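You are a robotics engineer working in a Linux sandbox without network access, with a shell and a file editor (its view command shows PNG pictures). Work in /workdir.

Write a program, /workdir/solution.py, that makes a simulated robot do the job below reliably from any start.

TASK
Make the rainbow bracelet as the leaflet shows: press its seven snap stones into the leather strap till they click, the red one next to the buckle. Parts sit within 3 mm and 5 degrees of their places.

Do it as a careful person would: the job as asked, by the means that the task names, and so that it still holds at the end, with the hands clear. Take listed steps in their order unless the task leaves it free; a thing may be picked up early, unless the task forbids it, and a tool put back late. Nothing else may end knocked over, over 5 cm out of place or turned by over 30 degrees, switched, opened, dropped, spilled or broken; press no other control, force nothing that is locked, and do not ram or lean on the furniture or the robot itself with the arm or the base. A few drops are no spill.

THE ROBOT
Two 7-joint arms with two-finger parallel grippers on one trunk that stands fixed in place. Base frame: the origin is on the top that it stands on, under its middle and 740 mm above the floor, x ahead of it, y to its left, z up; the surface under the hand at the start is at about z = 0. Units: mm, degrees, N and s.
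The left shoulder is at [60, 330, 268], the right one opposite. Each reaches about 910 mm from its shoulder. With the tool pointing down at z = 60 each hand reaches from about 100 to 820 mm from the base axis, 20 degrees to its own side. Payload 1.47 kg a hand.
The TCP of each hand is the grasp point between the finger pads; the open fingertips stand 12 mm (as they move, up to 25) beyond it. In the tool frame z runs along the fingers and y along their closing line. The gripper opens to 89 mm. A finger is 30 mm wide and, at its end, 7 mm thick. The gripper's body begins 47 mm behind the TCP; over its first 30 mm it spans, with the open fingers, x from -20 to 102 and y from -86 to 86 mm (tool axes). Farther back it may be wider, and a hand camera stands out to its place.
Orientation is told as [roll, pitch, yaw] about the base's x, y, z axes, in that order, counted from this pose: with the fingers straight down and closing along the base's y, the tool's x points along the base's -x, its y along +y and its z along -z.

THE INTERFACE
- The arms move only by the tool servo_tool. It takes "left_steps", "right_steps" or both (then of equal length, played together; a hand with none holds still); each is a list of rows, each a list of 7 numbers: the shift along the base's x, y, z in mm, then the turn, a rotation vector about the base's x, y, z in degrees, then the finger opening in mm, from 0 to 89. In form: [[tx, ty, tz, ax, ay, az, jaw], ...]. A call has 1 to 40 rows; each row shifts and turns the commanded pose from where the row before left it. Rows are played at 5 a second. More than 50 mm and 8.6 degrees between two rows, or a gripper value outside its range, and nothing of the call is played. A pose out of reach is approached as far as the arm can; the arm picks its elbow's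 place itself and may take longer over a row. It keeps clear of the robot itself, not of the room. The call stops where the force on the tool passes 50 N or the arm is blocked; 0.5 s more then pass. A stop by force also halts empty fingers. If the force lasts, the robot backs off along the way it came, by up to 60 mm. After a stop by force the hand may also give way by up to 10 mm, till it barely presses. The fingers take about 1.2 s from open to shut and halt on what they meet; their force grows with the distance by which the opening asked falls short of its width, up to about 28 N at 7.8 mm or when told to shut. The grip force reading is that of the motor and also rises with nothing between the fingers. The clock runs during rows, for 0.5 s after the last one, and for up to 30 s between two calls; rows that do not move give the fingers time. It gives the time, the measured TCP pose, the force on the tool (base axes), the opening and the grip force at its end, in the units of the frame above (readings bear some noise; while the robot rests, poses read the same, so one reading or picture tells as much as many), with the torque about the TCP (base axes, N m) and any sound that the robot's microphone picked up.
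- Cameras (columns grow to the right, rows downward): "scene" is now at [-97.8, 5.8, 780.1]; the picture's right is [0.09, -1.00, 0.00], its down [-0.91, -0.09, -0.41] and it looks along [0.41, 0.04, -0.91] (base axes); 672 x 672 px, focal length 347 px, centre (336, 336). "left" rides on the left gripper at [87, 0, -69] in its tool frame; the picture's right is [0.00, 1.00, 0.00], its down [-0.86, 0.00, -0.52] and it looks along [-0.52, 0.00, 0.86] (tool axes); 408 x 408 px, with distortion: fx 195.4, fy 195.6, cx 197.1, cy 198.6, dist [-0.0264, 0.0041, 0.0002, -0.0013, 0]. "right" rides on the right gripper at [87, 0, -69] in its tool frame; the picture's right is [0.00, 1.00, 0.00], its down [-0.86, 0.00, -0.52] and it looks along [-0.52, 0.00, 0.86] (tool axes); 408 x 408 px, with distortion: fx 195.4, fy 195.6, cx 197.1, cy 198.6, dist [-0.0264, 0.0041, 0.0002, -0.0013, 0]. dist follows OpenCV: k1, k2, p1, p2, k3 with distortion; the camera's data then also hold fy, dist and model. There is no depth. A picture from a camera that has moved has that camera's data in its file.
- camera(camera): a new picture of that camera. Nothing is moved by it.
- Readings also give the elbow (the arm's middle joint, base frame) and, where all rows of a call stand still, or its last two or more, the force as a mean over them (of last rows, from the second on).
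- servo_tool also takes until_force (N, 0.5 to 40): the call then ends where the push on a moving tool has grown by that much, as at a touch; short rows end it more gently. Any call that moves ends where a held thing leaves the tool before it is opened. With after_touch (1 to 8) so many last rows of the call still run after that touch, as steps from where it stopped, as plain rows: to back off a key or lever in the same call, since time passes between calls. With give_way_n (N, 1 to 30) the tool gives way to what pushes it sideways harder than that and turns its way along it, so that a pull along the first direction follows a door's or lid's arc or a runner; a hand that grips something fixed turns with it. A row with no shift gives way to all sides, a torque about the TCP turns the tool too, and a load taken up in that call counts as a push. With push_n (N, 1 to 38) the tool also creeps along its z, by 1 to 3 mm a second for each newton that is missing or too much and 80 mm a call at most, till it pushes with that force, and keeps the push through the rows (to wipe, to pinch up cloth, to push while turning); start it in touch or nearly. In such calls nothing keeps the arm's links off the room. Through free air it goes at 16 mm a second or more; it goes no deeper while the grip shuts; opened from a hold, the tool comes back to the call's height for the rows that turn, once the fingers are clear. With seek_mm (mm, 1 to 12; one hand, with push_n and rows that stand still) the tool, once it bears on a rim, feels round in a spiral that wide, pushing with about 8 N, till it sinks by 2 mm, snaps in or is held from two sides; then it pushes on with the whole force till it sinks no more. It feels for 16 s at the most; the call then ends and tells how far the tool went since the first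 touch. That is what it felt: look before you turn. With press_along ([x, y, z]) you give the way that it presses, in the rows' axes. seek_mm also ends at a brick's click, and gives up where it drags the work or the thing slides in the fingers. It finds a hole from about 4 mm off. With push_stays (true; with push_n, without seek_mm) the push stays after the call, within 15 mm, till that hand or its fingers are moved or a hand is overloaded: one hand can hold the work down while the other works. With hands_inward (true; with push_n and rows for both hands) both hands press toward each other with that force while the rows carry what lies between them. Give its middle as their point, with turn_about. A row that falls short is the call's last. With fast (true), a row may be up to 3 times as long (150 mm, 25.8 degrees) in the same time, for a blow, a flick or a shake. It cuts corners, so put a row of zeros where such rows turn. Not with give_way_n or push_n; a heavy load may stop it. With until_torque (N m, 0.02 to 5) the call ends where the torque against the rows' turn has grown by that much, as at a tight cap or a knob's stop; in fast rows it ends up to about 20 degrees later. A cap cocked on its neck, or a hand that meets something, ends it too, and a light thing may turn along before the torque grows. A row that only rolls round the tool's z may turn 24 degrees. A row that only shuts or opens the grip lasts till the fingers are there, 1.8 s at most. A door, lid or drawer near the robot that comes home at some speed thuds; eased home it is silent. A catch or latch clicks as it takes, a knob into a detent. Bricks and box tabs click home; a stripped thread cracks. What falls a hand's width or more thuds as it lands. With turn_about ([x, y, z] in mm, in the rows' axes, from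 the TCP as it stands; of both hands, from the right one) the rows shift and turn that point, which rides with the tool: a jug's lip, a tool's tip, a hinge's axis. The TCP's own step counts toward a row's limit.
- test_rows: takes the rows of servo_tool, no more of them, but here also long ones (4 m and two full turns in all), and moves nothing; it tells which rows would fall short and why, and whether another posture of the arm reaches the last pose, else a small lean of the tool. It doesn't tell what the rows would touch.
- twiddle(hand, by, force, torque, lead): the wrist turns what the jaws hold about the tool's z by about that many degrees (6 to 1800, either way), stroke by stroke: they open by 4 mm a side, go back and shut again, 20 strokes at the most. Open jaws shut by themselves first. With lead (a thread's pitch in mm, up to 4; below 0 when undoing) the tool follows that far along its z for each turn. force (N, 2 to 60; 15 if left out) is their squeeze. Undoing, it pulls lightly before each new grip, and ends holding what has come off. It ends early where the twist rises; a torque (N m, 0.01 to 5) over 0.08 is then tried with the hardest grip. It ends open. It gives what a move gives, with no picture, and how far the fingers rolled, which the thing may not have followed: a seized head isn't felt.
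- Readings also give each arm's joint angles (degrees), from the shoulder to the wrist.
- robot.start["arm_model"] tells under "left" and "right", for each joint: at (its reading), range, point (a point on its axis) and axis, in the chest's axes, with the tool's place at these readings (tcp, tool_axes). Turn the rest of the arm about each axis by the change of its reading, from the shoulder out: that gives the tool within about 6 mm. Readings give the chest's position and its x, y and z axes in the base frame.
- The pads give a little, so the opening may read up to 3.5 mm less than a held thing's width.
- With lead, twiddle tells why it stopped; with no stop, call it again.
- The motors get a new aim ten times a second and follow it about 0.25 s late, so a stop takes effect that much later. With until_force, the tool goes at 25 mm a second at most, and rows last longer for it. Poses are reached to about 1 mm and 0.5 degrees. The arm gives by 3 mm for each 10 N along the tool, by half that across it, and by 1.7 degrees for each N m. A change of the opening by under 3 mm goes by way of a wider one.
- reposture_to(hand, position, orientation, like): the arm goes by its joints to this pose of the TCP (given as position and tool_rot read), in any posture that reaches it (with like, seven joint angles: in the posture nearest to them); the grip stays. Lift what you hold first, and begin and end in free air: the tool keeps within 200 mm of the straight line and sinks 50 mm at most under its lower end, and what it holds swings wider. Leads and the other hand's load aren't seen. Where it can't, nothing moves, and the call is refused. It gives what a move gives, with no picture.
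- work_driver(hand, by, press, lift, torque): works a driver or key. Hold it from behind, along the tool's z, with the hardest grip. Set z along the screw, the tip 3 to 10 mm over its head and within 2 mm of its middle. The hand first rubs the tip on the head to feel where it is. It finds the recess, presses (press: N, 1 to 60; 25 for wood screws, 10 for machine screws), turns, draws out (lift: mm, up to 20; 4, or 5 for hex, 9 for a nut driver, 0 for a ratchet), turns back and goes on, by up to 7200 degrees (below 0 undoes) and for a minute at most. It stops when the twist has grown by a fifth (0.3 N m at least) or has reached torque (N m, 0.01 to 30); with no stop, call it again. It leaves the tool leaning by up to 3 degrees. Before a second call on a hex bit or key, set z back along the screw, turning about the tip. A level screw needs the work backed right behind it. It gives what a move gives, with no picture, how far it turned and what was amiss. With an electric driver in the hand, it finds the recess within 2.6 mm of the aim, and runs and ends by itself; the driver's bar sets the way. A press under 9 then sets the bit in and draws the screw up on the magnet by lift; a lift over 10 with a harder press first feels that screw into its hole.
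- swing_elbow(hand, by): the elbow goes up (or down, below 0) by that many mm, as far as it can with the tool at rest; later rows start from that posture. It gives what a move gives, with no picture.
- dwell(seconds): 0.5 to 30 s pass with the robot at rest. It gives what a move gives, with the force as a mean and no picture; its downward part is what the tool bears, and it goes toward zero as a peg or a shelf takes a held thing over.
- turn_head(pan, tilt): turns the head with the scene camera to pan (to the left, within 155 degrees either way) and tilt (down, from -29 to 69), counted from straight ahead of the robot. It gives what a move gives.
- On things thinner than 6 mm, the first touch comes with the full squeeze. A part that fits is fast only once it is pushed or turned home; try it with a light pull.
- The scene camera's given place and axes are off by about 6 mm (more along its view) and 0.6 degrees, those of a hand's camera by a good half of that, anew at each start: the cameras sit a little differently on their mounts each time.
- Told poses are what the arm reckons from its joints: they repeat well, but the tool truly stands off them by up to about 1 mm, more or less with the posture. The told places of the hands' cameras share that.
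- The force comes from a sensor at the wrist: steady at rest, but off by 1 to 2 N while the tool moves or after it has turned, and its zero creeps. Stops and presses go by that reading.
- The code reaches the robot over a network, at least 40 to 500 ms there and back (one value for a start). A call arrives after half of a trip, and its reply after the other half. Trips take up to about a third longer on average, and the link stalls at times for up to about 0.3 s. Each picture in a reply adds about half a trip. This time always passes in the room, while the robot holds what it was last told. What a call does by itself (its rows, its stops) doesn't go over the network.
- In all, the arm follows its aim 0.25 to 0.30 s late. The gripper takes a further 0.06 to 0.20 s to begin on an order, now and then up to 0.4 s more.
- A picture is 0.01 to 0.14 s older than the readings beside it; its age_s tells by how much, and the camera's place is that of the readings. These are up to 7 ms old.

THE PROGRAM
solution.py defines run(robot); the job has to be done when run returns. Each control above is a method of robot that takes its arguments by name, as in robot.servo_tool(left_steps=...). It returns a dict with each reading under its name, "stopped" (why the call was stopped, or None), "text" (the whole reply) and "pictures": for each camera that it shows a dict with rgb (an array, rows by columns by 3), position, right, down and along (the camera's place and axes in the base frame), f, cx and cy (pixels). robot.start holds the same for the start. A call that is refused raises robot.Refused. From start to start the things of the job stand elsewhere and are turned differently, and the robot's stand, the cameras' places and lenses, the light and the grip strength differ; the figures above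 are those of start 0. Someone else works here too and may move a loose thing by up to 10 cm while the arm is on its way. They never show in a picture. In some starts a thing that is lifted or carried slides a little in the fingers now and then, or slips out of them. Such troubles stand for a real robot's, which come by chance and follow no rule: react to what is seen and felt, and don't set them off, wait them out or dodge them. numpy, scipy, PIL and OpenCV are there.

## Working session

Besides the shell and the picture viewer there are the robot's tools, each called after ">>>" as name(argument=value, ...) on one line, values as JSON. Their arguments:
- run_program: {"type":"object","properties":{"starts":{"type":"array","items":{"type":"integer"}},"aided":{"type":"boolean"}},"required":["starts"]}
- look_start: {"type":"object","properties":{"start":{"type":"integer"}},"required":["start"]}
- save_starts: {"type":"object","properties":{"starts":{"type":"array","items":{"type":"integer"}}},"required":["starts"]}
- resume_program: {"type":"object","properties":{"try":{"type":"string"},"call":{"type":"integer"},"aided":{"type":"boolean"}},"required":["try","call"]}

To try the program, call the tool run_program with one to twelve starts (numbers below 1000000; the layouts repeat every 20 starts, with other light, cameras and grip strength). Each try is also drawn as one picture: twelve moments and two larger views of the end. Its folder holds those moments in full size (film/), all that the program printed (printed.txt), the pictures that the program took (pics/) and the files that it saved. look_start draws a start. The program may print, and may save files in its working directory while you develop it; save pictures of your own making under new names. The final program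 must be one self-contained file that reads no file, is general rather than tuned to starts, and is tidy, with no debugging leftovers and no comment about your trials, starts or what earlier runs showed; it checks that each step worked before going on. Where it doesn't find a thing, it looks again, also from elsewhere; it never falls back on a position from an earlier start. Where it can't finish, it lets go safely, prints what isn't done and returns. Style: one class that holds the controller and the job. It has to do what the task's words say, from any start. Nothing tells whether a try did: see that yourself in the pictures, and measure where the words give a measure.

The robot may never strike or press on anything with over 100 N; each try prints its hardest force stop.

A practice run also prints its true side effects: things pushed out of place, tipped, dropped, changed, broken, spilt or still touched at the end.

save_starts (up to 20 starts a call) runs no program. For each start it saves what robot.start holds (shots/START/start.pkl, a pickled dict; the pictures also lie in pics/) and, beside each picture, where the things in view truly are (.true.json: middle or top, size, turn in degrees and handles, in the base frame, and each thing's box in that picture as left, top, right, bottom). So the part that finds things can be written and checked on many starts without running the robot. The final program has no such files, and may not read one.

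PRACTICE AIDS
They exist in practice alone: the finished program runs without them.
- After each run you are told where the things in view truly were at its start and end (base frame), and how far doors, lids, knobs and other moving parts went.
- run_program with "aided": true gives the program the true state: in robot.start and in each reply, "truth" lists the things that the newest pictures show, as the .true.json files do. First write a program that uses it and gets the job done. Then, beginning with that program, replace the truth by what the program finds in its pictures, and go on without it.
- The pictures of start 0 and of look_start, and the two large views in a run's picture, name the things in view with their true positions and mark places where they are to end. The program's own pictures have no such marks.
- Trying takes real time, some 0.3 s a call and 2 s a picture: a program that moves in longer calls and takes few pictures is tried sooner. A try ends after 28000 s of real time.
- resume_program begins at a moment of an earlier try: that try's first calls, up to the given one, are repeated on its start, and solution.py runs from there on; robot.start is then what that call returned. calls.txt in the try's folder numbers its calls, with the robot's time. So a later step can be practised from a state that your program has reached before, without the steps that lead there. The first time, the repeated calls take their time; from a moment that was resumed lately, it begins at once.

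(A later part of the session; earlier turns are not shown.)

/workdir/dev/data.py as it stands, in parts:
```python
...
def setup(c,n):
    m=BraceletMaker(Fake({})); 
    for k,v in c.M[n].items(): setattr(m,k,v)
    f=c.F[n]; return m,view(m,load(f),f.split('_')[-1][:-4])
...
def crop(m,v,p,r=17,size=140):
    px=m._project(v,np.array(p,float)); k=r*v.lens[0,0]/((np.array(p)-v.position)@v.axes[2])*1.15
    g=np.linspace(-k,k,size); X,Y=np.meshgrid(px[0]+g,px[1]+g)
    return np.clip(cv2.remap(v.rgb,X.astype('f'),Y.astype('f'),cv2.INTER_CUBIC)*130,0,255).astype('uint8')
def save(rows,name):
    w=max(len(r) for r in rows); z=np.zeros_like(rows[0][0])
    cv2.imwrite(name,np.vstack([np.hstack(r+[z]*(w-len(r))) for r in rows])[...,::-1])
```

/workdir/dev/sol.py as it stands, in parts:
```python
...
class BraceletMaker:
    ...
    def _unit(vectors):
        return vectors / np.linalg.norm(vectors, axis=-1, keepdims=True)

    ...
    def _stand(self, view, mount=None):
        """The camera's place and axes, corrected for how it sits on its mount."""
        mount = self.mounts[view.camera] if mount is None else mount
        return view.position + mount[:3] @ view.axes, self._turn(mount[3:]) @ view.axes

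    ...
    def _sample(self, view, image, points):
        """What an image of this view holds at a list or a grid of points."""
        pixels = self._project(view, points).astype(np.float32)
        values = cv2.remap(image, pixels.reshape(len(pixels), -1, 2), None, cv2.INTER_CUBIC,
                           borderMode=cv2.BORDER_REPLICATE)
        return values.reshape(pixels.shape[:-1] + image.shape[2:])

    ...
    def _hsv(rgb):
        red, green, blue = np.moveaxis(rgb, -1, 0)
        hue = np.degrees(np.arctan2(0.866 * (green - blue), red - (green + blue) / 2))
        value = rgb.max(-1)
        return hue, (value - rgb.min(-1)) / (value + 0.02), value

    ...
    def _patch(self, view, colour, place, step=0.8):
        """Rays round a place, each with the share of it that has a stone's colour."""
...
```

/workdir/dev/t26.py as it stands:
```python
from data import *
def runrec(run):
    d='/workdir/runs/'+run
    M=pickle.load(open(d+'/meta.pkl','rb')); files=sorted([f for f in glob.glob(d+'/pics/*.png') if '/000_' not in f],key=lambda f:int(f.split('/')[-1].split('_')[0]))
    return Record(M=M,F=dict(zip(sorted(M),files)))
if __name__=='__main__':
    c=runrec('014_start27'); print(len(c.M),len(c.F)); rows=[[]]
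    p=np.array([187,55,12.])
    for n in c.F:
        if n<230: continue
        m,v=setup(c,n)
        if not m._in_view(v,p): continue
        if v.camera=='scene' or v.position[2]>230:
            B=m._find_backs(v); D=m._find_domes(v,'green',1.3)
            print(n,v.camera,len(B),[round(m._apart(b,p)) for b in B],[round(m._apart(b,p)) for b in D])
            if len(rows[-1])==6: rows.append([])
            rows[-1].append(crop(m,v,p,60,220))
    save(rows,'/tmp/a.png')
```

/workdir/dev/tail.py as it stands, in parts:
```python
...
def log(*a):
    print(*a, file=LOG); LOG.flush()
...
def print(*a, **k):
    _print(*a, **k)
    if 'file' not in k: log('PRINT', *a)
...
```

>>> run_program(starts=[21,27,25,26,28,31,33,38], aided=true)

```text
start 21: the program ran to its end; ended at 744 s after 614 calls; force stops 0; side effects: none; picture: runs/017_start21/film.png
truly, at the start (base frame, mm): red snap stone middle [255.0, 14.0, 8.0], turned 118.0 degrees; orange snap stone middle [345.0, 140.0, 12.0], turned -90.0 degrees; yellow snap stone middle [259.0, 142.0, 8.0], turned -112.0 degrees; green snap stone middle [274.0, 322.0, 8.0], turned 130.0 degrees; teal snap stone middle [366.0, -58.0, 8.0], turned -96.0 degrees; blue snap stone middle [234.0, 212.0, 8.0], turned 146.0 degrees; purple snap stone middle [233.0, 71.0, 8.0], turned -51.0 degrees; letter l punch middle [343.0, -268.0, 16.0], turned 90.0 degrees; letter k punch middle [287.0, -268.0, 16.0], turned -90.0 degrees; black snap stone middle [345.0, 90.0, 12.0], turned -90.0 degrees; leaflet middle [517.0, 134.0, 133.0], turned -90.0 degrees; white snap stone middle [345.0, 190.0, 12.0], turned -90.0 degrees; pink snap stone middle [295.0, 190.0, 12.0], turned -90.0 degrees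; star punch middle [343.0, -319.0, 16.0], turned -96.0 degrees; letter v punch middle [287.0, -319.0, 16.0], turned 90.0 degrees; snap display pad middle [320.0, 140.0, 4.0], turned -90.0 degrees
truly, at the end (base frame, mm): red snap stone middle [175.0, 215.0, 26.0], turned -47.0 degrees; orange snap stone middle [175.0, 190.0, 26.0], turned -5.0 degrees; yellow snap stone middle [175.0, 165.0, 26.0], turned -23.0 degrees; green snap stone middle [175.0, 140.0, 26.0], turned 121.0 degrees; teal snap stone middle [175.0, 115.0, 26.0], turned -98.0 degrees; blue snap stone middle [175.0, 90.0, 26.0], turned 77.0 degrees; purple snap stone middle [175.0, 65.0, 26.0], turned -53.0 degrees; letter u punch middle [287.0, -421.0, 16.0], turned 0.0 degrees; heart punch middle [287.0, -370.0, 16.0], turned -86.0 degrees; letter y punch middle [343.0, -421.0, 16.0], turned 93.0 degrees; letter t punch middle [343.0, -370.0, 16.0], turned 0.0 degrees; letter v punch middle [287.0, -319.0, 16.0], turned 90.0 degrees; star punch middle [343.0, -319.0, 16.0], turned -96.0 degrees; leaflet middle [519.0, -460.0, 133.0], turned -90.0 degrees; type tray middle [315.0, -370.0, 6.0], turned -90.0 degrees; letter k punch middle [287.0, -268.0, 16.0], turned -90.0 degrees
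INJECTED pop red
Pressing the red stone home: no hand reaches it
Setting the orange stone: INJECTED drop at [228.  167.8  80.1]
Setting the yellow stone: INJECTED drop at [231.3 145.6  80.8]
Setting the green stone: INJECTED drop at [258.6 283.4  80.4]
INJECTED aim teal 5.2
Setting the teal stone: it bears too high to be pressed in
Setting the blue stone: INJECTED drop at [214.2 171.8  80.8]
Setting the purple stone: INJECTED drop at [203.8  68.   81. ]
All seven stones are snapped in.
clock 743.8 calls 614 pics 70 tests 243

start 27: the program ran to its end; ended at 710 s after 540 calls; force stops 0; side effects: none; picture: runs/017_start27/film.png
truly, at the start (base frame, mm): red snap stone middle [107.0, -180.0, 8.0], turned 169.0 degrees; orange snap stone middle [333.0, 28.0, 9.0], turned 36.0 degrees; yellow snap stone middle [251.0, 40.0, 12.0], turned -88.0 degrees; green snap stone middle [212.0, 219.0, 8.0], turned 151.0 degrees; teal snap stone middle [253.0, -142.0, 8.0], turned -130.0 degrees; blue snap stone middle [249.0, 176.0, 9.0], turned 25.0 degrees; purple snap stone middle [189.0, 27.0, 8.0], turned -62.0 degrees; leaflet middle [471.0, 76.0, 133.0], turned -92.0 degrees; letter l punch middle [293.0, -368.0, 16.0], turned 90.0 degrees; star punch middle [293.0, -419.0, 16.0], turned -96.0 degrees; letter k punch middle [237.0, -368.0, 16.0], turned -90.0 degrees; letter v punch middle [237.0, -419.0, 16.0], turned 90.0 degrees; letter t punch middle [293.0, -470.0, 16.0], turned 0.0 degrees; leaflet middle [469.0, -560.0, 133.0], turned -90.0 degrees; heart punch middle [237.0, -470.0, 16.0], turned -86.0 degrees; type tray middle [265.0, -470.0, 6.0], turned -90.0 degrees
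truly, at the end (base frame, mm): red snap stone middle [125.0, 115.0, 26.0], turned 172.0 degrees; orange snap stone middle [125.0, 90.0, 26.0], turned 23.0 degrees; yellow snap stone middle [125.0, 65.0, 26.0], turned -96.0 degrees; green snap stone middle [125.0, 40.0, 26.0], turned -94.0 degrees; teal snap stone middle [125.0, 15.0, 26.0], turned -123.0 degrees; blue snap stone middle [125.0, -10.0, 26.0], turned 11.0 degrees; purple snap stone middle [125.0, -35.0, 26.0], turned 22.0 degrees; star punch middle [293.0, -419.0, 16.0], turned -96.0 degrees; letter l punch middle [293.0, -368.0, 16.0], turned 90.0 degrees; letter v punch middle [237.0, -419.0, 16.0], turned 90.0 degrees; letter t punch middle [293.0, -470.0, 16.0], turned 0.0 degrees; letter k punch middle [237.0, -368.0, 16.0], turned -90.0 degrees; heart punch middle [237.0, -470.0, 16.0], turned -86.0 degrees; leaflet middle [469.0, -560.0, 133.0], turned -90.0 degrees; type tray middle [265.0, -470.0, 6.0], turned -90.0 degrees; letter y punch middle [293.0, -521.0, 16.0], turned 93.0 degrees
Setting the red stone: INJECTED drop at [ 150.5 -111.    80.6]
INJECTED aim orange -3.1
INJECTED pop yellow
Setting the green stone: INJECTED drop at [122.8  39.7  80.5]
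Setting the green stone: the fingers didn't close on its rim
Setting the teal stone: INJECTED drop at [123.4  14.5  79.5]
Setting the blue stone: INJECTED drop at [308.2 227.6  77.5]
Setting the purple stone: INJECTED drop at [182.4  16.5  81.3]
All seven stones are snapped in.
clock 709.8 calls 540 pics 69 tests 150

start 25: the program ran to its end; ended at 1915 s after 1676 calls; force stops 0; side effects: none; picture: runs/017_start25/film.png
truly, at the start (base frame, mm): red snap stone middle [345.0, -60.0, 12.0], turned -90.0 degrees; orange snap stone middle [434.0, 37.0, 8.0], turned -87.0 degrees; yellow snap stone middle [345.0, 40.0, 12.0], turned -90.0 degrees; green snap stone middle [378.0, 220.0, 8.0], turned 89.0 degrees; teal snap stone middle [425.0, -133.0, 8.0], turned -5.0 degrees; blue snap stone middle [337.0, 202.0, 8.0], turned 158.0 degrees; purple snap stone middle [279.0, -40.0, 8.0], turned -51.0 degrees; white snap stone middle [395.0, 90.0, 12.0], turned -90.0 degrees; leaflet middle [571.0, 17.0, 133.0], turned -89.0 degrees; pink snap stone middle [345.0, 90.0, 12.0], turned -90.0 degrees; snap display pad middle [370.0, 40.0, 4.0], turned -90.0 degrees; black snap stone middle [395.0, -10.0, 12.0], turned -90.0 degrees; letter k punch middle [337.0, -368.0, 16.0], turned -90.0 degrees; letter l punch middle [393.0, -368.0, 16.0], turned 90.0 degrees; letter v punch middle [337.0, -419.0, 16.0], turned 90.0 degrees; star punch middle [393.0, -419.0, 16.0], turned -96.0 degrees
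truly, at the end (base frame, mm): red snap stone middle [225.0, 115.0, 26.0], turned -89.0 degrees; orange snap stone middle [225.0, 90.0, 26.0], turned 6.0 degrees; yellow snap stone middle [225.0, 65.0, 26.0], turned -58.0 degrees; green snap stone middle [225.0, 40.0, 26.0], turned -129.0 degrees; teal snap stone middle [225.0, 15.0, 26.0], turned 133.0 degrees; blue snap stone middle [225.0, -10.0, 26.0], turned 170.0 degrees; purple snap stone middle [225.0, -35.0, 26.0], turned -159.0 degrees; letter v punch middle [337.0, -419.0, 16.0], turned 90.0 degrees; letter k punch middle [337.0, -368.0, 16.0], turned -90.0 degrees; heart punch middle [337.0, -470.0, 16.0], turned -86.0 degrees; star punch middle [393.0, -419.0, 16.0], turned -96.0 degrees; letter l punch middle [393.0, -368.0, 16.0], turned 90.0 degrees; letter t punch middle [393.0, -470.0, 16.0], turned 0.0 degrees; letter u punch middle [337.0, -521.0, 16.0], turned 0.0 degrees; type tray middle [365.0, -470.0, 6.0], turned -90.0 degrees; letter y punch middle [393.0, -521.0, 16.0], turned 93.0 degrees
INJECTED aim red 2.8
Setting the orange stone: INJECTED drop at [404.1  44.3  80.7]
Setting the orange stone: the fingers didn't close on its rim
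Setting the orange stone: stopped in row 4 (left hand): the force on the tool changed by as much as was asked; the commanded pose now lies on the row's line, as far along as the tool got
Setting the orange stone: no grip reaches it
Setting the orange stone: no grip reaches it
Setting the orange stone: no grip reaches it
INJECTED pop yellow
Setting the green stone: INJECTED drop at [352.9 189.8  81.3]
Setting the teal stone: INJECTED drop at [224.8  14.8  79.7]
Setting the teal stone: it is nowhere to be seen
Setting the teal stone: no grip reaches it
Setting the teal stone: no grip reaches it
Setting the teal stone: no grip reaches it
Setting the blue stone: INJECTED drop at [130.4  59.   80.6]
Setting the purple stone: stopped in row 3 (left hand): the force on the tool changed by as much as was asked; the commanded pose now lies on the row's line, as far along as the tool got
Setting the purple stone: stopped in row 3 (right hand): the force on the tool changed by as much as was asked; the commanded pose now lies on the row's line, as far along as the tool got
Setting the purple stone: stopped in row 4 (right hand): the force on the tool changed by as much as was asked; the commanded pose now lies on the row's line, as far along as the tool got
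Setting the purple stone: INJECTED drop at [253.5 -45.1  80.5]
Setting the purple stone: it is nowhere to be seen
All seven stones are snapped in.
clock 1915.0 calls 1676 pics 219 tests 707

start 26: the program ran to its end; ended at 472 s after 396 calls; force stops 0; side effects: none; picture: runs/017_start26/film.png
truly, at the start (base frame, mm): red snap stone middle [248.0, -96.0, 8.0], turned -97.0 degrees; orange snap stone middle [393.0, 70.0, 8.0], turned -94.0 degrees; yellow snap stone middle [295.0, 40.0, 12.0], turned -90.0 degrees; green snap stone middle [319.0, 291.0, 8.0], turned 139.0 degrees; teal snap stone middle [297.0, -114.0, 8.0], turned -140.0 degrees; blue snap stone middle [291.0, 208.0, 8.0], turned 51.0 degrees; purple snap stone middle [295.0, -10.0, 12.0], turned -90.0 degrees; leaflet middle [519.0, 40.0, 133.0], turned -90.0 degrees; white snap stone middle [345.0, 90.0, 12.0], turned -90.0 degrees; pink snap stone middle [295.0, 90.0, 12.0], turned -90.0 degrees; snap display pad middle [320.0, 40.0, 4.0], turned -90.0 degrees; black snap stone middle [345.0, -10.0, 12.0], turned -90.0 degrees; letter l punch middle [343.0, -368.0, 16.0], turned 90.0 degrees; letter k punch middle [287.0, -368.0, 16.0], turned -90.0 degrees; star punch middle [343.0, -419.0, 16.0], turned -96.0 degrees; letter v punch middle [287.0, -419.0, 16.0], turned 90.0 degrees
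truly, at the end (base frame, mm): red snap stone middle [175.0, 115.0, 26.0], turned -105.0 degrees; orange snap stone middle [175.0, 90.0, 26.0], turned -175.0 degrees; yellow snap stone middle [175.0, 65.0, 26.0], turned -105.0 degrees; green snap stone middle [175.0, 40.0, 26.0], turned 124.0 degrees; teal snap stone middle [175.0, 15.0, 26.0], turned -173.0 degrees; blue snap stone middle [175.0, -10.0, 26.0], turned -119.0 degrees; purple snap stone middle [175.0, -35.0, 26.0], turned -127.0 degrees; letter v punch middle [287.0, -419.0, 16.0], turned 90.0 degrees; letter k punch middle [287.0, -368.0, 16.0], turned -90.0 degrees; star punch middle [343.0, -419.0, 16.0], turned -96.0 degrees; letter l punch middle [343.0, -368.0, 16.0], turned 90.0 degrees; heart punch middle [287.0, -470.0, 16.0], turned -86.0 degrees; letter t punch middle [343.0, -470.0, 16.0], turned 0.0 degrees; type tray middle [315.0, -470.0, 6.0], turned -90.0 degrees; letter u punch middle [287.0, -521.0, 16.0], turned 0.0 degrees; letter y punch middle [343.0, -521.0, 16.0], turned 93.0 degrees
Setting the red stone: INJECTED drop at [206.1  24.1  81. ]
INJECTED pop orange
Setting the yellow stone: INJECTED drop at [233.7  52.1  80.7]
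INJECTED aim green -3.0
Setting the teal stone: INJECTED drop at [175.4  15.2  80.6]
Setting the blue stone: INJECTED drop at [261.5 152.8  81. ]
Setting the purple stone: INJECTED drop at [199.2 -30.4  80.7]
All seven stones are snapped in.
clock 472.0 calls 396 pics 55 tests 85

start 28: the program ran to its end; ended at 978 s after 917 calls; force stops 0; side effects: none; picture: runs/017_start28/film.png
truly, at the start (base frame, mm): red snap stone middle [241.0, -138.0, 8.0], turned -81.0 degrees; orange snap stone middle [434.0, 49.0, 8.0], turned -169.0 degrees; yellow snap stone middle [290.0, 81.0, 8.0], turned -98.0 degrees; green snap stone middle [366.0, 259.0, 8.0], turned 109.0 degrees; teal snap stone middle [301.0, -190.0, 8.0], turned -72.0 degrees; blue snap stone middle [301.0, 219.0, 8.0], turned 86.0 degrees; purple snap stone middle [275.0, -33.0, 8.0], turned 22.0 degrees; letter l punch middle [393.0, -368.0, 16.0], turned 90.0 degrees; star punch middle [393.0, -419.0, 16.0], turned -96.0 degrees; letter k punch middle [337.0, -368.0, 16.0], turned -90.0 degrees; white snap stone middle [395.0, 90.0, 12.0], turned -90.0 degrees; leaflet middle [571.0, -36.0, 133.0], turned -88.0 degrees; letter v punch middle [337.0, -419.0, 16.0], turned 90.0 degrees; letter t punch middle [393.0, -470.0, 16.0], turned 0.0 degrees; pink snap stone middle [345.0, 90.0, 12.0], turned -90.0 degrees; snap display pad middle [370.0, 40.0, 4.0], turned -90.0 degrees
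truly, at the end (base frame, mm): red snap stone middle [225.0, 115.0, 26.0], turned -81.0 degrees; orange snap stone middle [225.0, 90.0, 26.0], turned 147.0 degrees; yellow snap stone middle [225.0, 65.0, 26.0], turned 144.0 degrees; green snap stone middle [225.0, 40.0, 26.0], turned 11.0 degrees; teal snap stone middle [225.0, 15.0, 26.0], turned -50.0 degrees; blue snap stone middle [225.0, -10.0, 26.0], turned -124.0 degrees; purple snap stone middle [225.0, -35.0, 26.0], turned -68.0 degrees; letter v punch middle [337.0, -419.0, 16.0], turned 90.0 degrees; letter k punch middle [337.0, -368.0, 16.0], turned -90.0 degrees; heart punch middle [337.0, -470.0, 16.0], turned -86.0 degrees; star punch middle [393.0, -419.0, 16.0], turned -96.0 degrees; letter l punch middle [393.0, -368.0, 16.0], turned 90.0 degrees; letter t punch middle [393.0, -470.0, 16.0], turned 0.0 degrees; letter u punch middle [337.0, -521.0, 16.0], turned 0.0 degrees; type tray middle [365.0, -470.0, 6.0], turned -90.0 degrees; letter y punch middle [393.0, -521.0, 16.0], turned 93.0 degrees
Setting the red stone: INJECTED drop at [237.  -74.5  80.6]
Setting the red stone: the fingers didn't close on its rim
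Setting the orange stone: INJECTED drop at [314.4  69.2  80.7]
Setting the yellow stone: INJECTED drop at [267.8  76.8  80.4]
Setting the green stone: INJECTED drop at [242.3  68.   81. ]
INJECTED pop teal
Setting the blue stone: INJECTED drop at [268.2 121.8  80.5]
Setting the blue stone: it is nowhere to be seen
INJECTED aim purple 5.5
Setting the purple stone: it bears too high to be pressed in
All seven stones are snapped in.
clock 978.0 calls 917 pics 114 tests 319

start 31: the program ran to its end; ended at 663 s after 568 calls; force stops 0; side effects: none; picture: runs/017_start31/film.png
truly, at the start (base frame, mm): red snap stone middle [194.0, -148.0, 8.0], turned 78.0 degrees; orange snap stone middle [295.0, -60.0, 12.0], turned -90.0 degrees; yellow snap stone middle [245.0, -60.0, 12.0], turned -90.0 degrees; green snap stone middle [347.0, 109.0, 8.0], turned 153.0 degrees; teal snap stone middle [314.0, -242.0, 8.0], turned -58.0 degrees; blue snap stone middle [198.0, -47.0, 8.0], turned -82.0 degrees; purple snap stone middle [198.0, -3.0, 8.0], turned -31.0 degrees; leaflet middle [456.0, -180.0, 133.0], turned -92.0 degrees; leaflet middle [469.0, -660.0, 133.0], turned -90.0 degrees; white snap stone middle [295.0, -10.0, 12.0], turned -90.0 degrees; letter l punch middle [293.0, -468.0, 16.0], turned 90.0 degrees; star punch middle [293.0, -519.0, 16.0], turned -96.0 degrees; letter t punch middle [293.0, -570.0, 16.0], turned 0.0 degrees; black snap stone middle [295.0, -110.0, 12.0], turned -90.0 degrees; snap display pad middle [270.0, -60.0, 4.0], turned -90.0 degrees; pink snap stone middle [245.0, -10.0, 12.0], turned -90.0 degrees
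truly, at the end (base frame, mm): red snap stone middle [125.0, 15.0, 26.0], turned 78.0 degrees; orange snap stone middle [125.0, -10.0, 26.0], turned 175.0 degrees; yellow snap stone middle [125.0, -35.0, 26.0], turned -105.0 degrees; green snap stone middle [125.0, -60.0, 26.0], turned -172.0 degrees; teal snap stone middle [125.0, -85.0, 26.0], turned -55.0 degrees; blue snap stone middle [125.0, -110.0, 26.0], turned -165.0 degrees; purple snap stone middle [125.0, -135.0, 26.0], turned -79.0 degrees; letter l punch middle [293.0, -468.0, 16.0], turned 90.0 degrees; letter k punch middle [237.0, -468.0, 16.0], turned -90.0 degrees; star punch middle [293.0, -519.0, 16.0], turned -96.0 degrees; letter v punch middle [237.0, -519.0, 16.0], turned 90.0 degrees; letter t punch middle [293.0, -570.0, 16.0], turned 0.0 degrees; leaflet middle [456.0, -180.0, 133.0], turned -92.0 degrees; heart punch middle [237.0, -570.0, 16.0], turned -86.0 degrees; type tray middle [265.0, -570.0, 6.0], turned -90.0 degrees; letter y punch middle [293.0, -621.0, 16.0], turned 93.0 degrees
INJECTED aim red 2.3
Setting the orange stone: INJECTED drop at [124.8  -9.1  81.4]
Setting the orange stone: no grip reaches it
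Setting the orange stone: no grip reaches it
Setting the orange stone: no grip reaches it
Setting the orange stone: no grip reaches it
Setting the orange stone: no grip reaches it
Setting the orange stone: no grip reaches it
Setting the orange stone: no grip reaches it
Setting the orange stone: no grip reaches it
Setting the orange stone: no grip reaches it
INJECTED pop yellow
Setting the green stone: INJECTED drop at [193.3 -23.3  81.2]
Setting the teal stone: INJECTED drop at [ 219.7 -152.5   80.4]
Setting the blue stone: INJECTED drop at [ 150.5 -115.4   79.6]
Setting the blue stone: the fingers didn't close on its rim
Setting the purple stone: INJECTED drop at [170.4 -76.   81. ]
All seven stones are snapped in.
clock 663.1 calls 568 pics 84 tests 126

start 33: the program ran to its end; ended at 1616 s after 1302 calls; force stops 0; side effects: none; picture: runs/017_start33/film.png
truly, at the start (base frame, mm): red snap stone middle [201.0, -62.0, 8.0], turned -78.0 degrees; orange snap stone middle [342.0, 76.0, 8.0], turned 158.0 degrees; yellow snap stone middle [171.0, 117.0, 8.0], turned -146.0 degrees; green snap stone middle [181.0, 351.0, 8.0], turned 132.0 degrees; teal snap stone middle [257.0, -78.0, 8.0], turned -95.0 degrees; blue snap stone middle [172.0, 204.0, 8.0], turned -160.0 degrees; purple snap stone middle [199.0, 46.0, 8.0], turned -173.0 degrees; leaflet middle [469.0, 90.0, 133.0], turned -90.0 degrees; white snap stone middle [295.0, 140.0, 12.0], turned -90.0 degrees; pink snap stone middle [245.0, 140.0, 12.0], turned -90.0 degrees; black snap stone middle [295.0, 40.0, 12.0], turned -90.0 degrees; snap display pad middle [270.0, 90.0, 4.0], turned -90.0 degrees; letter l punch middle [293.0, -318.0, 16.0], turned 90.0 degrees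; letter k punch middle [237.0, -318.0, 16.0], turned -90.0 degrees; star punch middle [293.0, -369.0, 16.0], turned -96.0 degrees; letter v punch middle [237.0, -369.0, 16.0], turned 90.0 degrees
truly, at the end (base frame, mm): red snap stone middle [125.0, 165.0, 26.0], turned -7.0 degrees; orange snap stone middle [125.0, 140.0, 26.0], turned 168.0 degrees; yellow snap stone middle [170.0, 113.0, 8.0], turned -149.0 degrees; green snap stone middle [125.0, 90.0, 26.0], turned -162.0 degrees; teal snap stone middle [125.0, 65.0, 26.0], turned -63.0 degrees; blue snap stone middle [125.0, 40.0, 26.0], turned 70.0 degrees; purple snap stone middle [125.0, 15.0, 26.0], turned 45.0 degrees; leaflet middle [469.0, -510.0, 133.0], turned -90.0 degrees; letter t punch middle [293.0, -420.0, 16.0], turned 0.0 degrees; star punch middle [293.0, -369.0, 16.0], turned -96.0 degrees; heart punch middle [237.0, -420.0, 16.0], turned -86.0 degrees; letter v punch middle [237.0, -369.0, 16.0], turned 90.0 degrees; letter y punch middle [293.0, -471.0, 16.0], turned 93.0 degrees; letter l punch middle [293.0, -318.0, 16.0], turned 90.0 degrees; letter u punch middle [237.0, -471.0, 16.0], turned 0.0 degrees; type tray middle [265.0, -420.0, 6.0], turned -90.0 degrees
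Setting the red stone: INJECTED drop at [125.5 164.9  80.7]
Setting the orange stone: INJECTED drop at [259.7 101.1  80.7]
Setting the yellow stone: no grip reaches it
Setting the yellow stone: no grip reaches it
Setting the yellow stone: no grip reaches it
Setting the yellow stone: no grip reaches it
Setting the yellow stone: no grip reaches it
Setting the yellow stone: no grip reaches it
Setting the yellow stone: no grip reaches it
Setting the yellow stone: no grip reaches it
Setting the yellow stone: no grip reaches it
Setting the yellow stone: no grip reaches it
INJECTED pop green
Setting the teal stone: INJECTED drop at [150.4  65.6  81. ]
Setting the teal stone: no grip reaches it
Setting the blue stone: INJECTED drop at [132.   30.5  81.5]
Setting the purple stone: INJECTED drop at [154.   18.7  80.7]
Setting the purple stone: it is nowhere to be seen
Setting the yellow stone: no grip reaches it
Setting the yellow stone: no grip reaches it
Setting the yellow stone: no grip reaches it
Setting the yellow stone: no grip reaches it
Setting the yellow stone: no grip reaches it
Setting the yellow stone: no grip reaches it
Setting the yellow stone: no grip reaches it
Setting the yellow stone: no grip reaches it
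Setting the yellow stone: no grip reaches it
Setting the yellow stone: no grip reaches it
Not snapped in: yellow.
clock 1615.7 calls 1302 pics 170 tests 550

start 38: the program ran to its end; ended at 695 s after 527 calls; force stops 0; side effects: none; picture: runs/017_start38/film.png
truly, at the start (base frame, mm): red snap stone middle [226.0, -74.0, 8.0], turned 59.0 degrees; orange snap stone middle [377.0, 49.0, 9.0], turned 12.0 degrees; yellow snap stone middle [241.0, 71.0, 8.0], turned 27.0 degrees; green snap stone middle [340.0, 222.0, 8.0], turned -92.0 degrees; teal snap stone middle [358.0, -145.0, 8.0], turned 34.0 degrees; blue snap stone middle [226.0, 188.0, 8.0], turned -28.0 degrees; purple snap stone middle [295.0, -10.0, 12.0], turned -90.0 degrees; leaflet middle [521.0, 76.0, 133.0], turned -88.0 degrees; white snap stone middle [345.0, 90.0, 12.0], turned -90.0 degrees; pink snap stone middle [295.0, 90.0, 12.0], turned -90.0 degrees; snap display pad middle [320.0, 40.0, 4.0], turned -90.0 degrees; black snap stone middle [345.0, -10.0, 12.0], turned -90.0 degrees; letter l punch middle [343.0, -368.0, 16.0], turned 90.0 degrees; letter k punch middle [287.0, -368.0, 16.0], turned -90.0 degrees; star punch middle [343.0, -419.0, 16.0], turned -96.0 degrees; letter v punch middle [287.0, -419.0, 16.0], turned 90.0 degrees
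truly, at the end (base frame, mm): red snap stone middle [175.0, 115.0, 26.0], turned 54.0 degrees; orange snap stone middle [175.0, 90.0, 26.0], turned -136.0 degrees; yellow snap stone middle [175.0, 65.0, 26.0], turned 170.0 degrees; green snap stone middle [175.0, 40.0, 26.0], turned -107.0 degrees; teal snap stone middle [175.0, 15.0, 26.0], turned 135.0 degrees; blue snap stone middle [175.0, -10.0, 26.0], turned -124.0 degrees; purple snap stone middle [175.0, -35.0, 26.0], turned 60.0 degrees; letter v punch middle [287.0, -419.0, 16.0], turned 90.0 degrees; letter k punch middle [287.0, -368.0, 16.0], turned -90.0 degrees; star punch middle [343.0, -419.0, 16.0], turned -96.0 degrees; letter l punch middle [343.0, -368.0, 16.0], turned 90.0 degrees; heart punch middle [287.0, -470.0, 16.0], turned -86.0 degrees; letter t punch middle [343.0, -470.0, 16.0], turned 0.0 degrees; type tray middle [315.0, -470.0, 6.0], turned -90.0 degrees; letter u punch middle [287.0, -521.0, 16.0], turned 0.0 degrees; letter y punch middle [343.0, -521.0, 16.0], turned 93.0 degrees
Setting the red stone: INJECTED drop at [188.7  83.1  80.1]
Setting the orange stone: INJECTED drop at [ 288.6 -123.1   80.2]
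Setting the yellow stone: INJECTED drop at [191.7  66.4  80.9]
INJECTED aim green -3.7
Setting the teal stone: INJECTED drop at [227.6 -31.1  81. ]
INJECTED pop blue
Setting the purple stone: INJECTED drop at [205.3 -29.5  80.5]
All seven stones are snapped in.
clock 695.4 calls 527 pics 71 tests 122
```

```bash
cd /workdir; grep -n -E "CAL|MEASURE yellow" runs/017_start33/log.txt | cut -c1-220 | head -8; n=$(grep -n "ATTEMPT yellow" runs/017_start33/log.txt | head -1 | cut -d: -f1); sed -n "$n,+14p" runs/017_start33/log.txt | cut -c1-220;  grep -n -E "MEASURE orange|PLAN orange" runs/017_start31/log.txt | cut -c1-220 | sed -n '3,4p;12,20p'; echo; grep -n -E "MEASURE|PLAN|PRINT" runs/017_start25/log.txt | grep -v NONE | cut -c1-200 | sed -n '4,100p'
```

```text
15:CAL left [1.31, -4.23, 2.74, 0.02, 0.11, 0.07] [124.41, 90.26, 0.13]
23:CAL right [2.21, 0.74, -2.21, 0.08, -0.12, -0.03] [124.58, 89.93, 0.2]
262:MEASURE yellow left at [168.2 111.7  12. ] [168.8 112.9   9.6] [19.3 -1.7  0. ] 19 [15.2 12.1 13.8] TRUE [170.0, 113.0, 8.0] tilt 25
283:MEASURE yellow right at [168.7 111.8  12.8] [168.9 112.5   9.6] [20.1 -2.4  0. ] 20 [10.  11.1  4.2] TRUE [170.0, 113.0, 8.0] tilt 25
297:MEASURE yellow right at [168.7 111.3  12.8] [169.2 112.5   9.6] [19.5 -6.7  0. ] 21 [16.9  9.5 14.8] TRUE [170.0, 113.0, 8.0] tilt 25
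311:MEASURE yellow right at [168.8 111.4  12.7] [168.9 112.7   9.6] [20.5 -2.2  0. ] 21 [14.9 10.6  5. ] TRUE [170.0, 113.0, 8.0] tilt 25
326:MEASURE yellow left at [168.8 111.5  12.7] [169.4 112.9   9.6] [19.4 -6.8  0. ] 21 [12.2  8.5  9.8] TRUE [170.0, 113.0, 8.0] tilt 25
340:MEASURE yellow left at [169.  111.8  12.7] [169.2 112.9   9.6] [19.9 -5.5  0. ] 21 [8.4 9.6 9.9] TRUE [170.0, 113.0, 8.0] tilt 25
ATTEMPT yellow
  #266 t402.0 l 6r [169.6 -24.9 -29.8]  p [293.3, 111.9, 73.1] [0.1, -0.3, 90.0] F [-0.3, -0.1, 0.2] gap 26.8  
  #268 camera {'camera': 'left'} 
  #270 t409.7 l 24r [-2.1 21.5  0.6]  p [291.7, 133.1, 74.0] [-0.1, 0.2, -79.8] F [0.1, -0.3, -0.2] gap 26.8  
  #272 camera {'camera': 'left'} 
  fit [168.9 112.6   9.6] 19 [12.8  9.4] [281.2 206.1]
  fit [168.9 112.7   9.6] 19 [12.9  9.3] [281.2 206.1]
  #273 test 4r left hand would fall short: row 4 (row 4: the arm would meet the robot's body; short by 4.0 mm and 0.0 degrees; no clear posture reaches the last pose from here; it does 
  #274 test 4r left hand would fall short: row 4 (row 4: the arm would meet the robot's body; short by 5.0 mm and 0.0 degrees; no clear posture reaches the last pose from here; it does 
  #275 test 4r left hand would fall short: row 4 (row 4: the arm would meet the robot's body; short by 4.0 mm and 0.0 degrees; no clear posture reaches the last pose from here; it does 
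  #277 t420.3 l 34r [-101.6 -144.5    0.1]  p [188.4, -12.9, 73.8] [0.2, -0.1, 9.9] F [1.3, 0.2, -1.1] gap 26.8  
  #279 camera {'camera': 'left'} 
  fit [168.9 112.8  10. ] 19 [14.3 11.7  9.4] [283.1 207.  268.5]
  fit [168.8 112.9   9.6] 19 [15.2 12.1 13.8] [283.1 207.  268.5]
MEASURE yellow left at [168.2 111.7  12. ] [168.8 112.9   9.6] [19.3 -1.7  0. ] 19 [15.2 12.1 13.8] TRUE [170.0, 113.0, 8.0] tilt 25
94:MEASURE orange right at [125.1  -9.1  29. ] [206.  -22.9   9.2] [0. 0. 0.] 0 [4.3 4.4] TRUE [206.0, -23.0, 8.0] tilt 0
105:MEASURE orange left at [206.  -22.9  12.6] [206.2 -23.2   9.2] [0. 0. 0.] 0 [ 6.9 11.3] TRUE [206.0, -23.0, 8.0] tilt 0
501:MEASURE orange left at [207.2 -23.1  12. ] [206.2 -23.9   9.2] [0. 0. 0.] 0 [1.9 9.4] TRUE [206.0, -23.0, 8.0] tilt 0
502:PLAN orange left hold [ 6.   0.  21.4] 0 grip [200.2 -23.9  30.6   0.    0.  180. ] set [388.4  94.2  30.6   0.    0.  255. ] cost 17 False cpu 0.6
527:MEASURE orange left at [388.8  93.8  12. ] [390.2  99.8   9.2] [0. 0. 0.] 0 [5.  3.6] TRUE [390.0, 100.0, 8.0] tilt 0
528:PLAN orange left hold [ 0.   0.  21.4] 0 grip [390.2  99.8  30.6   0.    0.  255. ] set [124.4 -11.3  48.3   0.    0.   90. ] cost 12 True cpu 0.2

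71:MEASURE orange right at [432.7  35.5  12. ] [433.8  36.5   9.2] [0. 0. 0.] 0 [4.8 4.2] TRUE [434.0, 37.0, 8.0] tilt 0
72:PLAN orange right hold [ 6.   0.  21.4] 0 grip [439.8  36.4  30.6   0.    0.  359.7] set [225.3  84.3  48.3   0.    0.  269.7] cost 19 True cpu 0.2
88:PRINT Setting the orange stone: INJECTED drop at [404.1  44.3  80.7]
104:MEASURE orange left at [404.1  45.1  20. ] [403.6  42.   17.7] [180.   0.   0.] 180 [19.5 12.3 14.7] TRUE [388.0, 54.0, 16.0] tilt 180
108:PLAN orange left hold [ 1.3  0.  23.4] 150 grip [403.6  31.5  38.6  30.    0.   90. ] set [104.8 105.4  32.5 -15.5 -58.  165. ] cost 40 False cpu 2.9
121:PRINT Setting the orange stone: the fingers didn't close on its rim
134:MEASURE orange left at [403.6  42.   14.3] [403.3  41.3  14.8] [180.   0.   0.] 180 [15.7 22.   7.1] TRUE [388.0, 58.0, 16.0] tilt 180
138:PLAN orange left hold [ 7.3  0.  23.4] 150 grip [401.2  36.4  38.7  27.7 -11.5  67.5] set [101.9 106.2  27.4 -15.5 -58.  165. ] cost 52 False cpu 3.1
144:PRINT Setting the orange stone: stopped in row 4 (left hand): the force on the tool changed by as much as was asked; the commanded pose now lies on the row's line, as far along as the tool got
157:MEASURE orange left at [403.3  41.3  11.4] [403.9  40.8   6.8] [180.   0.   0.] 180 [19.  26.7  6.4] TRUE [388.0, 58.0, 16.0] tilt 180
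158:PRINT Setting the orange stone: no grip reaches it
177:MEASURE orange left at [403.9  40.8   3.4] [404.5  40.8  -2.1] [180.   0.   0.] 180 [9.8 9. ] TRUE [388.0, 58.0, 16.0] tilt 180
178:PRINT Setting the orange stone: no grip reaches it
190:MEASURE orange right at [404.5  40.8  -5.5] [413.6  49.3  -9.8] [180.   0.   0.] 180 [36.7 11.2] TRUE [388.0, 58.0, 16.0] tilt 180
191:PRINT Setting the orange stone: no grip reaches it
230:MEASURE orange right at [386.8  59.5  20. ] [388.1  58.6  14.8] [180.   0.   0.] 180 [3.6 3.5 2.4] TRUE [388.0, 58.0, 16.0] tilt 180
231:PLAN orange right hold [-11.9   0.   23.5] -160 grip [389.3  55.7  41.  -18.5  -7.7 112.5] set [ 355.8 -153.    33.   -19.3   -5.2  105. ] cost 51 False cpu 5.4
259:MEASURE orange right at [ 358.1 -161.3   12. ] [ 357.5 -152.6    9.6] [180.   0.   0.] 180 [15.8 13.3  7.6] TRUE [354.0, -149.0, 8.0] tilt 180
260:PLAN orange right hold [ 1.3  0.  23.4] 150 grip [ 362.8 -161.7   30.4   26.    15.   120. ] set [ 389.6 -186.9   32.5  -52.   -30.   120. ] cost 40 False cpu 3.1
290:MEASURE orange right at [ 400.8 -205.6   12. ] [ 401.4 -205.4   10. ] [74.9 49.5  0. ] 90 [7.  9.8 8.6] TRUE [401.0, -206.0, 10.0] tilt 90
291:PLAN orange right hold [ 2.6  0.  20.6] 80 grip [ 402.  -206.2   30.8    8.1    5.4  123.5] set [ 347.4 -136.8   32.3  -34.6  -20.   120. ] cost 26 False cpu 1.5
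314:MEASURE orange right at [ 355.2 -151.2   12. ] [ 351.5 -143.3    9.2] [0. 0. 0.] 0 [7.9 8.5] TRUE [351.0, -143.0, 8.0] tilt 0
315:PLAN orange right hold [ 0.   0.  21.4] 0 grip [ 351.5 -143.3   30.6    0.     0.   209.7] set [225.3  90.3  48.3   0.    0.  269.7] cost 10 True cpu 0.2
345:MEASURE yellow right at [350.7  37.2  20. ] [345.1  40.8  13.2] [0. 0. 0.] 0 [9.3 9.5] TRUE [345.0, 40.0, 12.0] tilt 0
346:PLAN yellow right hold [ 0.   0.  21.4] 0 grip [345.1  40.8  34.6   0.    0.  247.2] set [225.2  65.3  48.3   0.    0.  269.7] cost 10 True cpu 0.2
355:PRINT INJECTED pop yellow
402:MEASURE green left at [378.7 220.7  12. ] [378.  219.5   9.2] [0. 0. 0.] 0 [2.5 2.3] TRUE [378.0, 220.0, 8.0] tilt 0
403:PLAN green left hold [ 0.   0.  21.4] 0 grip [378.  219.5  30.6   0.    0.  180.1] set [224.7  39.7  48.3   0.    0.   90.1] cost 11 True cpu 0.2
415:PRINT Setting the green stone: INJECTED drop at [352.9 189.8  81.3]
439:MEASURE green left at [348.9 319.9  12. ] [349.7 323.6  10. ] [ 87.5 -23.3   0. ] 91 [ 6.6 16.   6.7] TRUE [350.0, 325.0, 10.0] tilt 90
440:PLAN green left hold [ 2.4  0.  20.2] 70 grip [348.5 319.   29.8  19.9  -5.3  75.1] set [408.2 241.8  34.4 -29.    7.8  75. ] cost 26 False cpu 2.0
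464:MEASURE green left at [405.4 229.4  12. ] [407.1 239.1   9.2] [0. 0. 0.] 0 [4.4 4.3] TRUE [408.0, 240.0, 8.0] tilt 0
465:PLAN green left hold [ 0.   0.  21.4] 0 grip [407.1 239.1  30.6   0.    0.   90.1] set [224.7  39.7  48.3   0.    0.   90.1] cost 9 True cpu 0.2
495:MEASURE teal right at [ 423.4 -131.7   12. ] [ 424.9 -132.4    9.2] [0. 0. 0.] 0 [5.4 4.2] TRUE [425.0, -133.0, 8.0] tilt 0
496:PLAN teal right hold [ 0.   0.  21.4] 0 grip [ 424.9 -132.4   30.6    0.     0.   269.7] set [224.9  15.3  48.3   0.    0.  269.7] cost 10 True cpu 0.2
507:PRINT Setting the teal stone: INJECTED drop at [224.8  14.8  79.7]
824:PRINT Setting the teal stone: it is nowhere to be seen
852:MEASURE teal left at [280.  -17.5  12. ] [279.9 -17.6   6.8] [180.   0.   0.] 180 [2.8 1.5] TRUE [280.0, -18.0, 8.0] tilt 180
853:PRINT Setting the teal stone: no grip reaches it
870:MEASURE teal left at [279.9 -17.6   3.4] [277.4 -21.8   2.1] [180.   0.   0.] 180 [ 1.4 10.1] TRUE [280.0, -18.0, 8.0] tilt 180
871:PRINT Setting the teal stone: no grip reaches it
885:MEASURE teal right at [277.4 -21.8  -1.3] [276.3 -22.4  -0.6] [180.   0.   0.] 180 [ 7.9  6.1 14.8] TRUE [280.0, -18.0, 8.0] tilt 180
886:PRINT Setting the teal stone: no grip reaches it
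895:MEASURE blue right at [337.6 201.5  12. ] [336.4 203.    9.2] [0. 0. 0.] 0 [7.3 8.6] TRUE [337.0, 202.0, 8.0] tilt 0
896:PLAN blue right hold [ 0.   0.  21.4] 0 grip [336.4 203.   30.6   0.    0.  269.7] set [130.   60.   30.6   0.    0.  270. ] cost 8 False cpu 0.4
908:PRINT Setting the blue stone: INJECTED drop at [130.4  59.   80.6]
943:MEASURE blue right at [158.7 102.3  12. ] [157.5 102.9   6.8] [180.   0.   0.] 180 [4.  3.1 2.2] TRUE [157.0, 103.0, 8.0] tilt 180
944:PLAN blue right hold [ 7.3  0.  23.4] 150 grip [152.1 102.9  30.7   0.  -30.  360. ] set [ 141.9 -111.9   27.4   42.4   42.4  315. ] cost 48 False cpu 3.6
999:MEASURE blue left at [125.8 -96.7  12. ] [125.4 -97.4  10. ] [-65.5 -62.1   0. ] 90 [8.7 9.6 4.1] TRUE [126.0, -97.0, 10.0] tilt 90
1000:PLAN blue left hold [ 2.6  0.  20.6] 80 grip [124.6 -96.6  30.8  -7.4  -7.1 -46.5] set [144.7  26.1  32.3  10.4  38.6 -15. ] cost 36 False cpu 1.8
1027:MEASURE blue left at [128.6  30.3  12. ] [137.2  26.5   9.2] [0. 0. 0.] 0 [3.6 3. ] TRUE [138.0, 27.0, 8.0] tilt 0
1028:PLAN blue left hold [ 0.   0.  21.4] 0 grip [137.2  26.5  30.6   0.    0.  112.6] set [224.8 -10.3  48.3   0.    0.  112.6] cost 0 True cpu 0.3
1056:MEASURE purple left at [275.  -40.2  12. ] [277.9 -40.3   9.2] [0. 0. 0.] 0 [3.9 5.6] TRUE [279.0, -40.0, 8.0] tilt 0
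1057:PLAN purple left hold [-6.   0.  21.4] 0 grip [283.9 -40.3  30.6   0.    0.  180.1] set [224.9 -41.3  48.3   0.    0.   90.1] cost 15 True cpu 0.2
1063:PRINT Setting the purple stone: stopped in row 3 (left hand): the force on the tool changed by as much as was asked; the commanded pose now lies on the row's line, as far along as the tool got
1073:MEASURE purple right at [279. -40.  12.] [278.8 -39.1   9.2] [0. 0. 0.] 0 [7.8 8.5] TRUE [279.0, -40.0, 8.0] tilt 0
1074:PLAN purple right hold [ 6.   0.  21.4] 0 grip [284.7 -39.9  30.6   0.    0.  352.2] set [224.6 -40.7  48.3   0.    0.  269.7] cost 17 True cpu 0.2
1081:PRINT Setting the purple stone: stopped in row 3 (right hand): the force on the tool changed by as much as was asked; the commanded pose now lies on the row's line, as far along as the tool got
1090:MEASURE purple right at [277.9 -39.4  12. ] [278.6 -40.    9.2] [0. 0. 0.] 0 [6.5 6.9] TRUE [279.0, -40.0, 8.0] tilt 0
1091:PLAN purple right hold [ 0.   0.  21.4] 0 grip [278.6 -40.   30.6   0.    0.  179.7] set [125.  -40.   30.6   0.    0.  180. ] cost 11 False cpu 0.3
1097:PRINT Setting the purple stone: stopped in row 4 (right hand): the force on the tool changed by as much as was asked; the commanded pose now lies on the row's line, as far along as the tool got
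1106:MEASURE purple right at [279.7 -39.4  12. ] [278.6 -40.7   9.2] [0. 0. 0.] 0 [8.5 6.8] TRUE [279.0, -41.0, 8.0] tilt 0
1107:PLAN purple right hold [-11.    0.   21.4] 0 grip [288.8 -44.9  30.6   0.    0.  157.2] set [230.1 -44.2  48.3   0.    0.  119.7] cost 23 True cpu 0.2
1121:PRINT Setting the purple stone: INJECTED drop at [253.5 -45.1  80.5]
1283:PRINT Setting the purple stone: it is nowhere to be seen
1318:MEASURE teal left at [279.5  -0.5  12. ] [278.5   3.    6.8] [180.   0.   0.] 180 [0.8 0.4] TRUE [278.0, 3.0, 8.0] tilt 180
1326:PLAN teal left hold [ 7.3  0.  23.4] 150 grip [273.2   3.   30.7   0.  -30.    0. ] set [ 153.1 -101.2   27.4   15.5   58.   -15. ] cost 58 False cpu 3.1
1358:MEASURE teal left at [132.1 -95.6  12. ] [131.8 -95.1  10.1] [-27.3 -85.    0. ] 89 [ 9.9 14.6 16.6] TRUE [133.0, -95.0, 10.0] tilt 90
1359:PLAN teal left hold [-2.4  0.  20.2] -70 grip [127.6 -93.7  30.   -5.9 -18.3 162.2] set [ 146.8 -138.2   34.4    7.8   29.   165. ] cost 28 False cpu 1.8
1390:MEASURE teal left at [ 135.3 -135.    12. ] [ 144.5 -137.5    9.2] [0. 0. 0.] 0 [3.6 3.6] TRUE [145.0, -137.0, 8.0] tilt 0
1391:PLAN teal left hold [ 0.   0.  21.4] 0 grip [ 144.5 -137.5   30.6    0.     0.    82.6] set [224.8  14.7  48.3   0.    0.   90.1] cost 9 True cpu 0.1
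1441:MEASURE purple left at [298.  -20.1  12. ] [298.  -20.3   6.8] [180.   0.   0.] 180 [2.7 3.7 1.7] TRUE [299.0, -20.0, 8.0] tilt 180
1450:PLAN purple left hold [ 7.3  0.  23.4] 150 grip [303.3 -21.   30.7   3.9  29.7 172.5] set [ 346.9 -156.2   27.4   15.5  -58.   195. ] cost 51 False cpu 3.2
1473:MEASURE purple right at [ 367.8 -151.1   12. ] [ 346.5 -154.7    9.2] [0. 0. 0.] 0 [7.2 7.6] TRUE [346.0, -156.0, 8.0] tilt 0
1474:PLAN purple right hold [ 0.   0.  21.4] 0 grip [ 346.5 -154.7   30.6    0.     0.   209.7] set [224.6 -34.7  48.3   0.    0.  269.7] cost 10 True cpu 0.2
1512:PRINT All seven stones are snapped in.
1513:PRINT clock 1915.0 calls 1676 pics 219 tests 707
```

```bash
cd /workdir; cat > dev/t28.py <<'E'
import sys,re,numpy as np
for r in sys.argv[1:]:
    L=open(f'runs/{r}/log.txt').read().split('\n'); last=0
    for i,l in enumerate(L):
        if l.startswith('MEASURE'):
            m=re.match(r'MEASURE (\w+) (\w+) at \[(.*?)\] NONE TRUE (\[.*?\]) tilt (\d+)',l)
            if m:
                p=np.array(m[3].split(),float);t=np.array(eval(m[4]))
                if np.linalg.norm((p-t)[:2])<14:
                    print(r,i,l)
                    for x in L[last:i]:
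                        if x.startswith('  fit') or 'camera' in x: print('   ',x[:120])
            last=i
E
python dev/t28.py 017_start25 017_start28 017_start33 | head -90
```

```text
017_start25 573 MEASURE teal left at [279.7 -17.   12. ] NONE TRUE [280.0, -18.0, 8.0] tilt 180
      #608 camera {'camera': 'left'} 
      #612 camera {'camera': 'left'} 
      #616 camera {'camera': 'left'} 
      #620 camera {'camera': 'left'} 
      #624 camera {'camera': 'left'} 
      #628 camera {'camera': 'left'} 
017_start25 1139 MEASURE purple left at [282.6 -15.4  12. ] NONE TRUE [283.0, -17.0, 8.0] tilt 180
      #1240 camera {'camera': 'scene'} 
      #1244 camera {'camera': 'left'} 
      #1248 camera {'camera': 'left'} 
017_start28 518 MEASURE blue left at [272.2 169.3  12. ] NONE TRUE [271.0, 170.0, 8.0] tilt 180
      #543 camera {'camera': 'scene'} 
      #547 camera {'camera': 'left'} 
      #551 camera {'camera': 'left'} 
      #555 camera {'camera': 'left'} 
017_start33 735 MEASURE purple right at [204.3  25.8  12. ] NONE TRUE [208.0, 25.0, 8.0] tilt 180
      #748 camera {'camera': 'scene'} 
      #752 camera {'camera': 'right'} 
      #756 camera {'camera': 'right'} 
```

```bash
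cd /workdir/dev; cat > t29.py <<'E'
from t26 import *
rows=[[]]
for run,col,p,ns in (('017_start25','teal',(280,-18,8),(608,612,616,620,624,628)),('017_start25','purple',(283,-17,8),(1244,1248)),('017_start28','blue',(271,170,8),(547,551,555)),('017_start33','purple',(208,25,8),(752,756))):
    c=runrec(run); p=np.array(p,float)
    for n in ns:
        m,v=setup(c,n); P=m._patch(v,col,p)
        if len(rows[-1])==7: rows.append([])
        rows[-1].append(np.clip(crop(m,v,p,24,200)*1.5,0,255).astype('uint8'))
        cam=m._stand(v)[0]; d=m._unit((cam-p)*[1,1,0]); q=np.array([[*(p+d*8)[:2],3.5]])
        print(col,n,round(P.area,1),np.round(np.ravel(m._hsv(m._sample(v,v.rgb,q))),2))
save(rows,'/tmp/a.png')
E
OMP_NUM_THREADS=1 python t29.py
```

```text
teal 608 0.0 [35.93  0.22  1.73]
teal 612 0.0 [75.58  0.05  1.16]
teal 616 0.0 [173.9    0.08   0.78]
teal 620 0.0 [-140.38    0.05    1.98]
teal 624 7.7 [168.9    0.47   0.27]
teal 628 7.5 [163.92   0.39   0.27]
purple 1244 7.6 [-80.79   0.36   0.26]
purple 1248 8.1 [-94.11   0.36   0.23]
blue 547 7.7 [-133.96    0.43    0.33]
blue 551 22.7 [-131.43    0.66    0.39]
blue 555 0.0 [26.34  0.44  1.05]
purple 752 7.8 [-86.88   0.24   0.27]
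purple 756 5.5 [-101.53    0.48    0.24]
```

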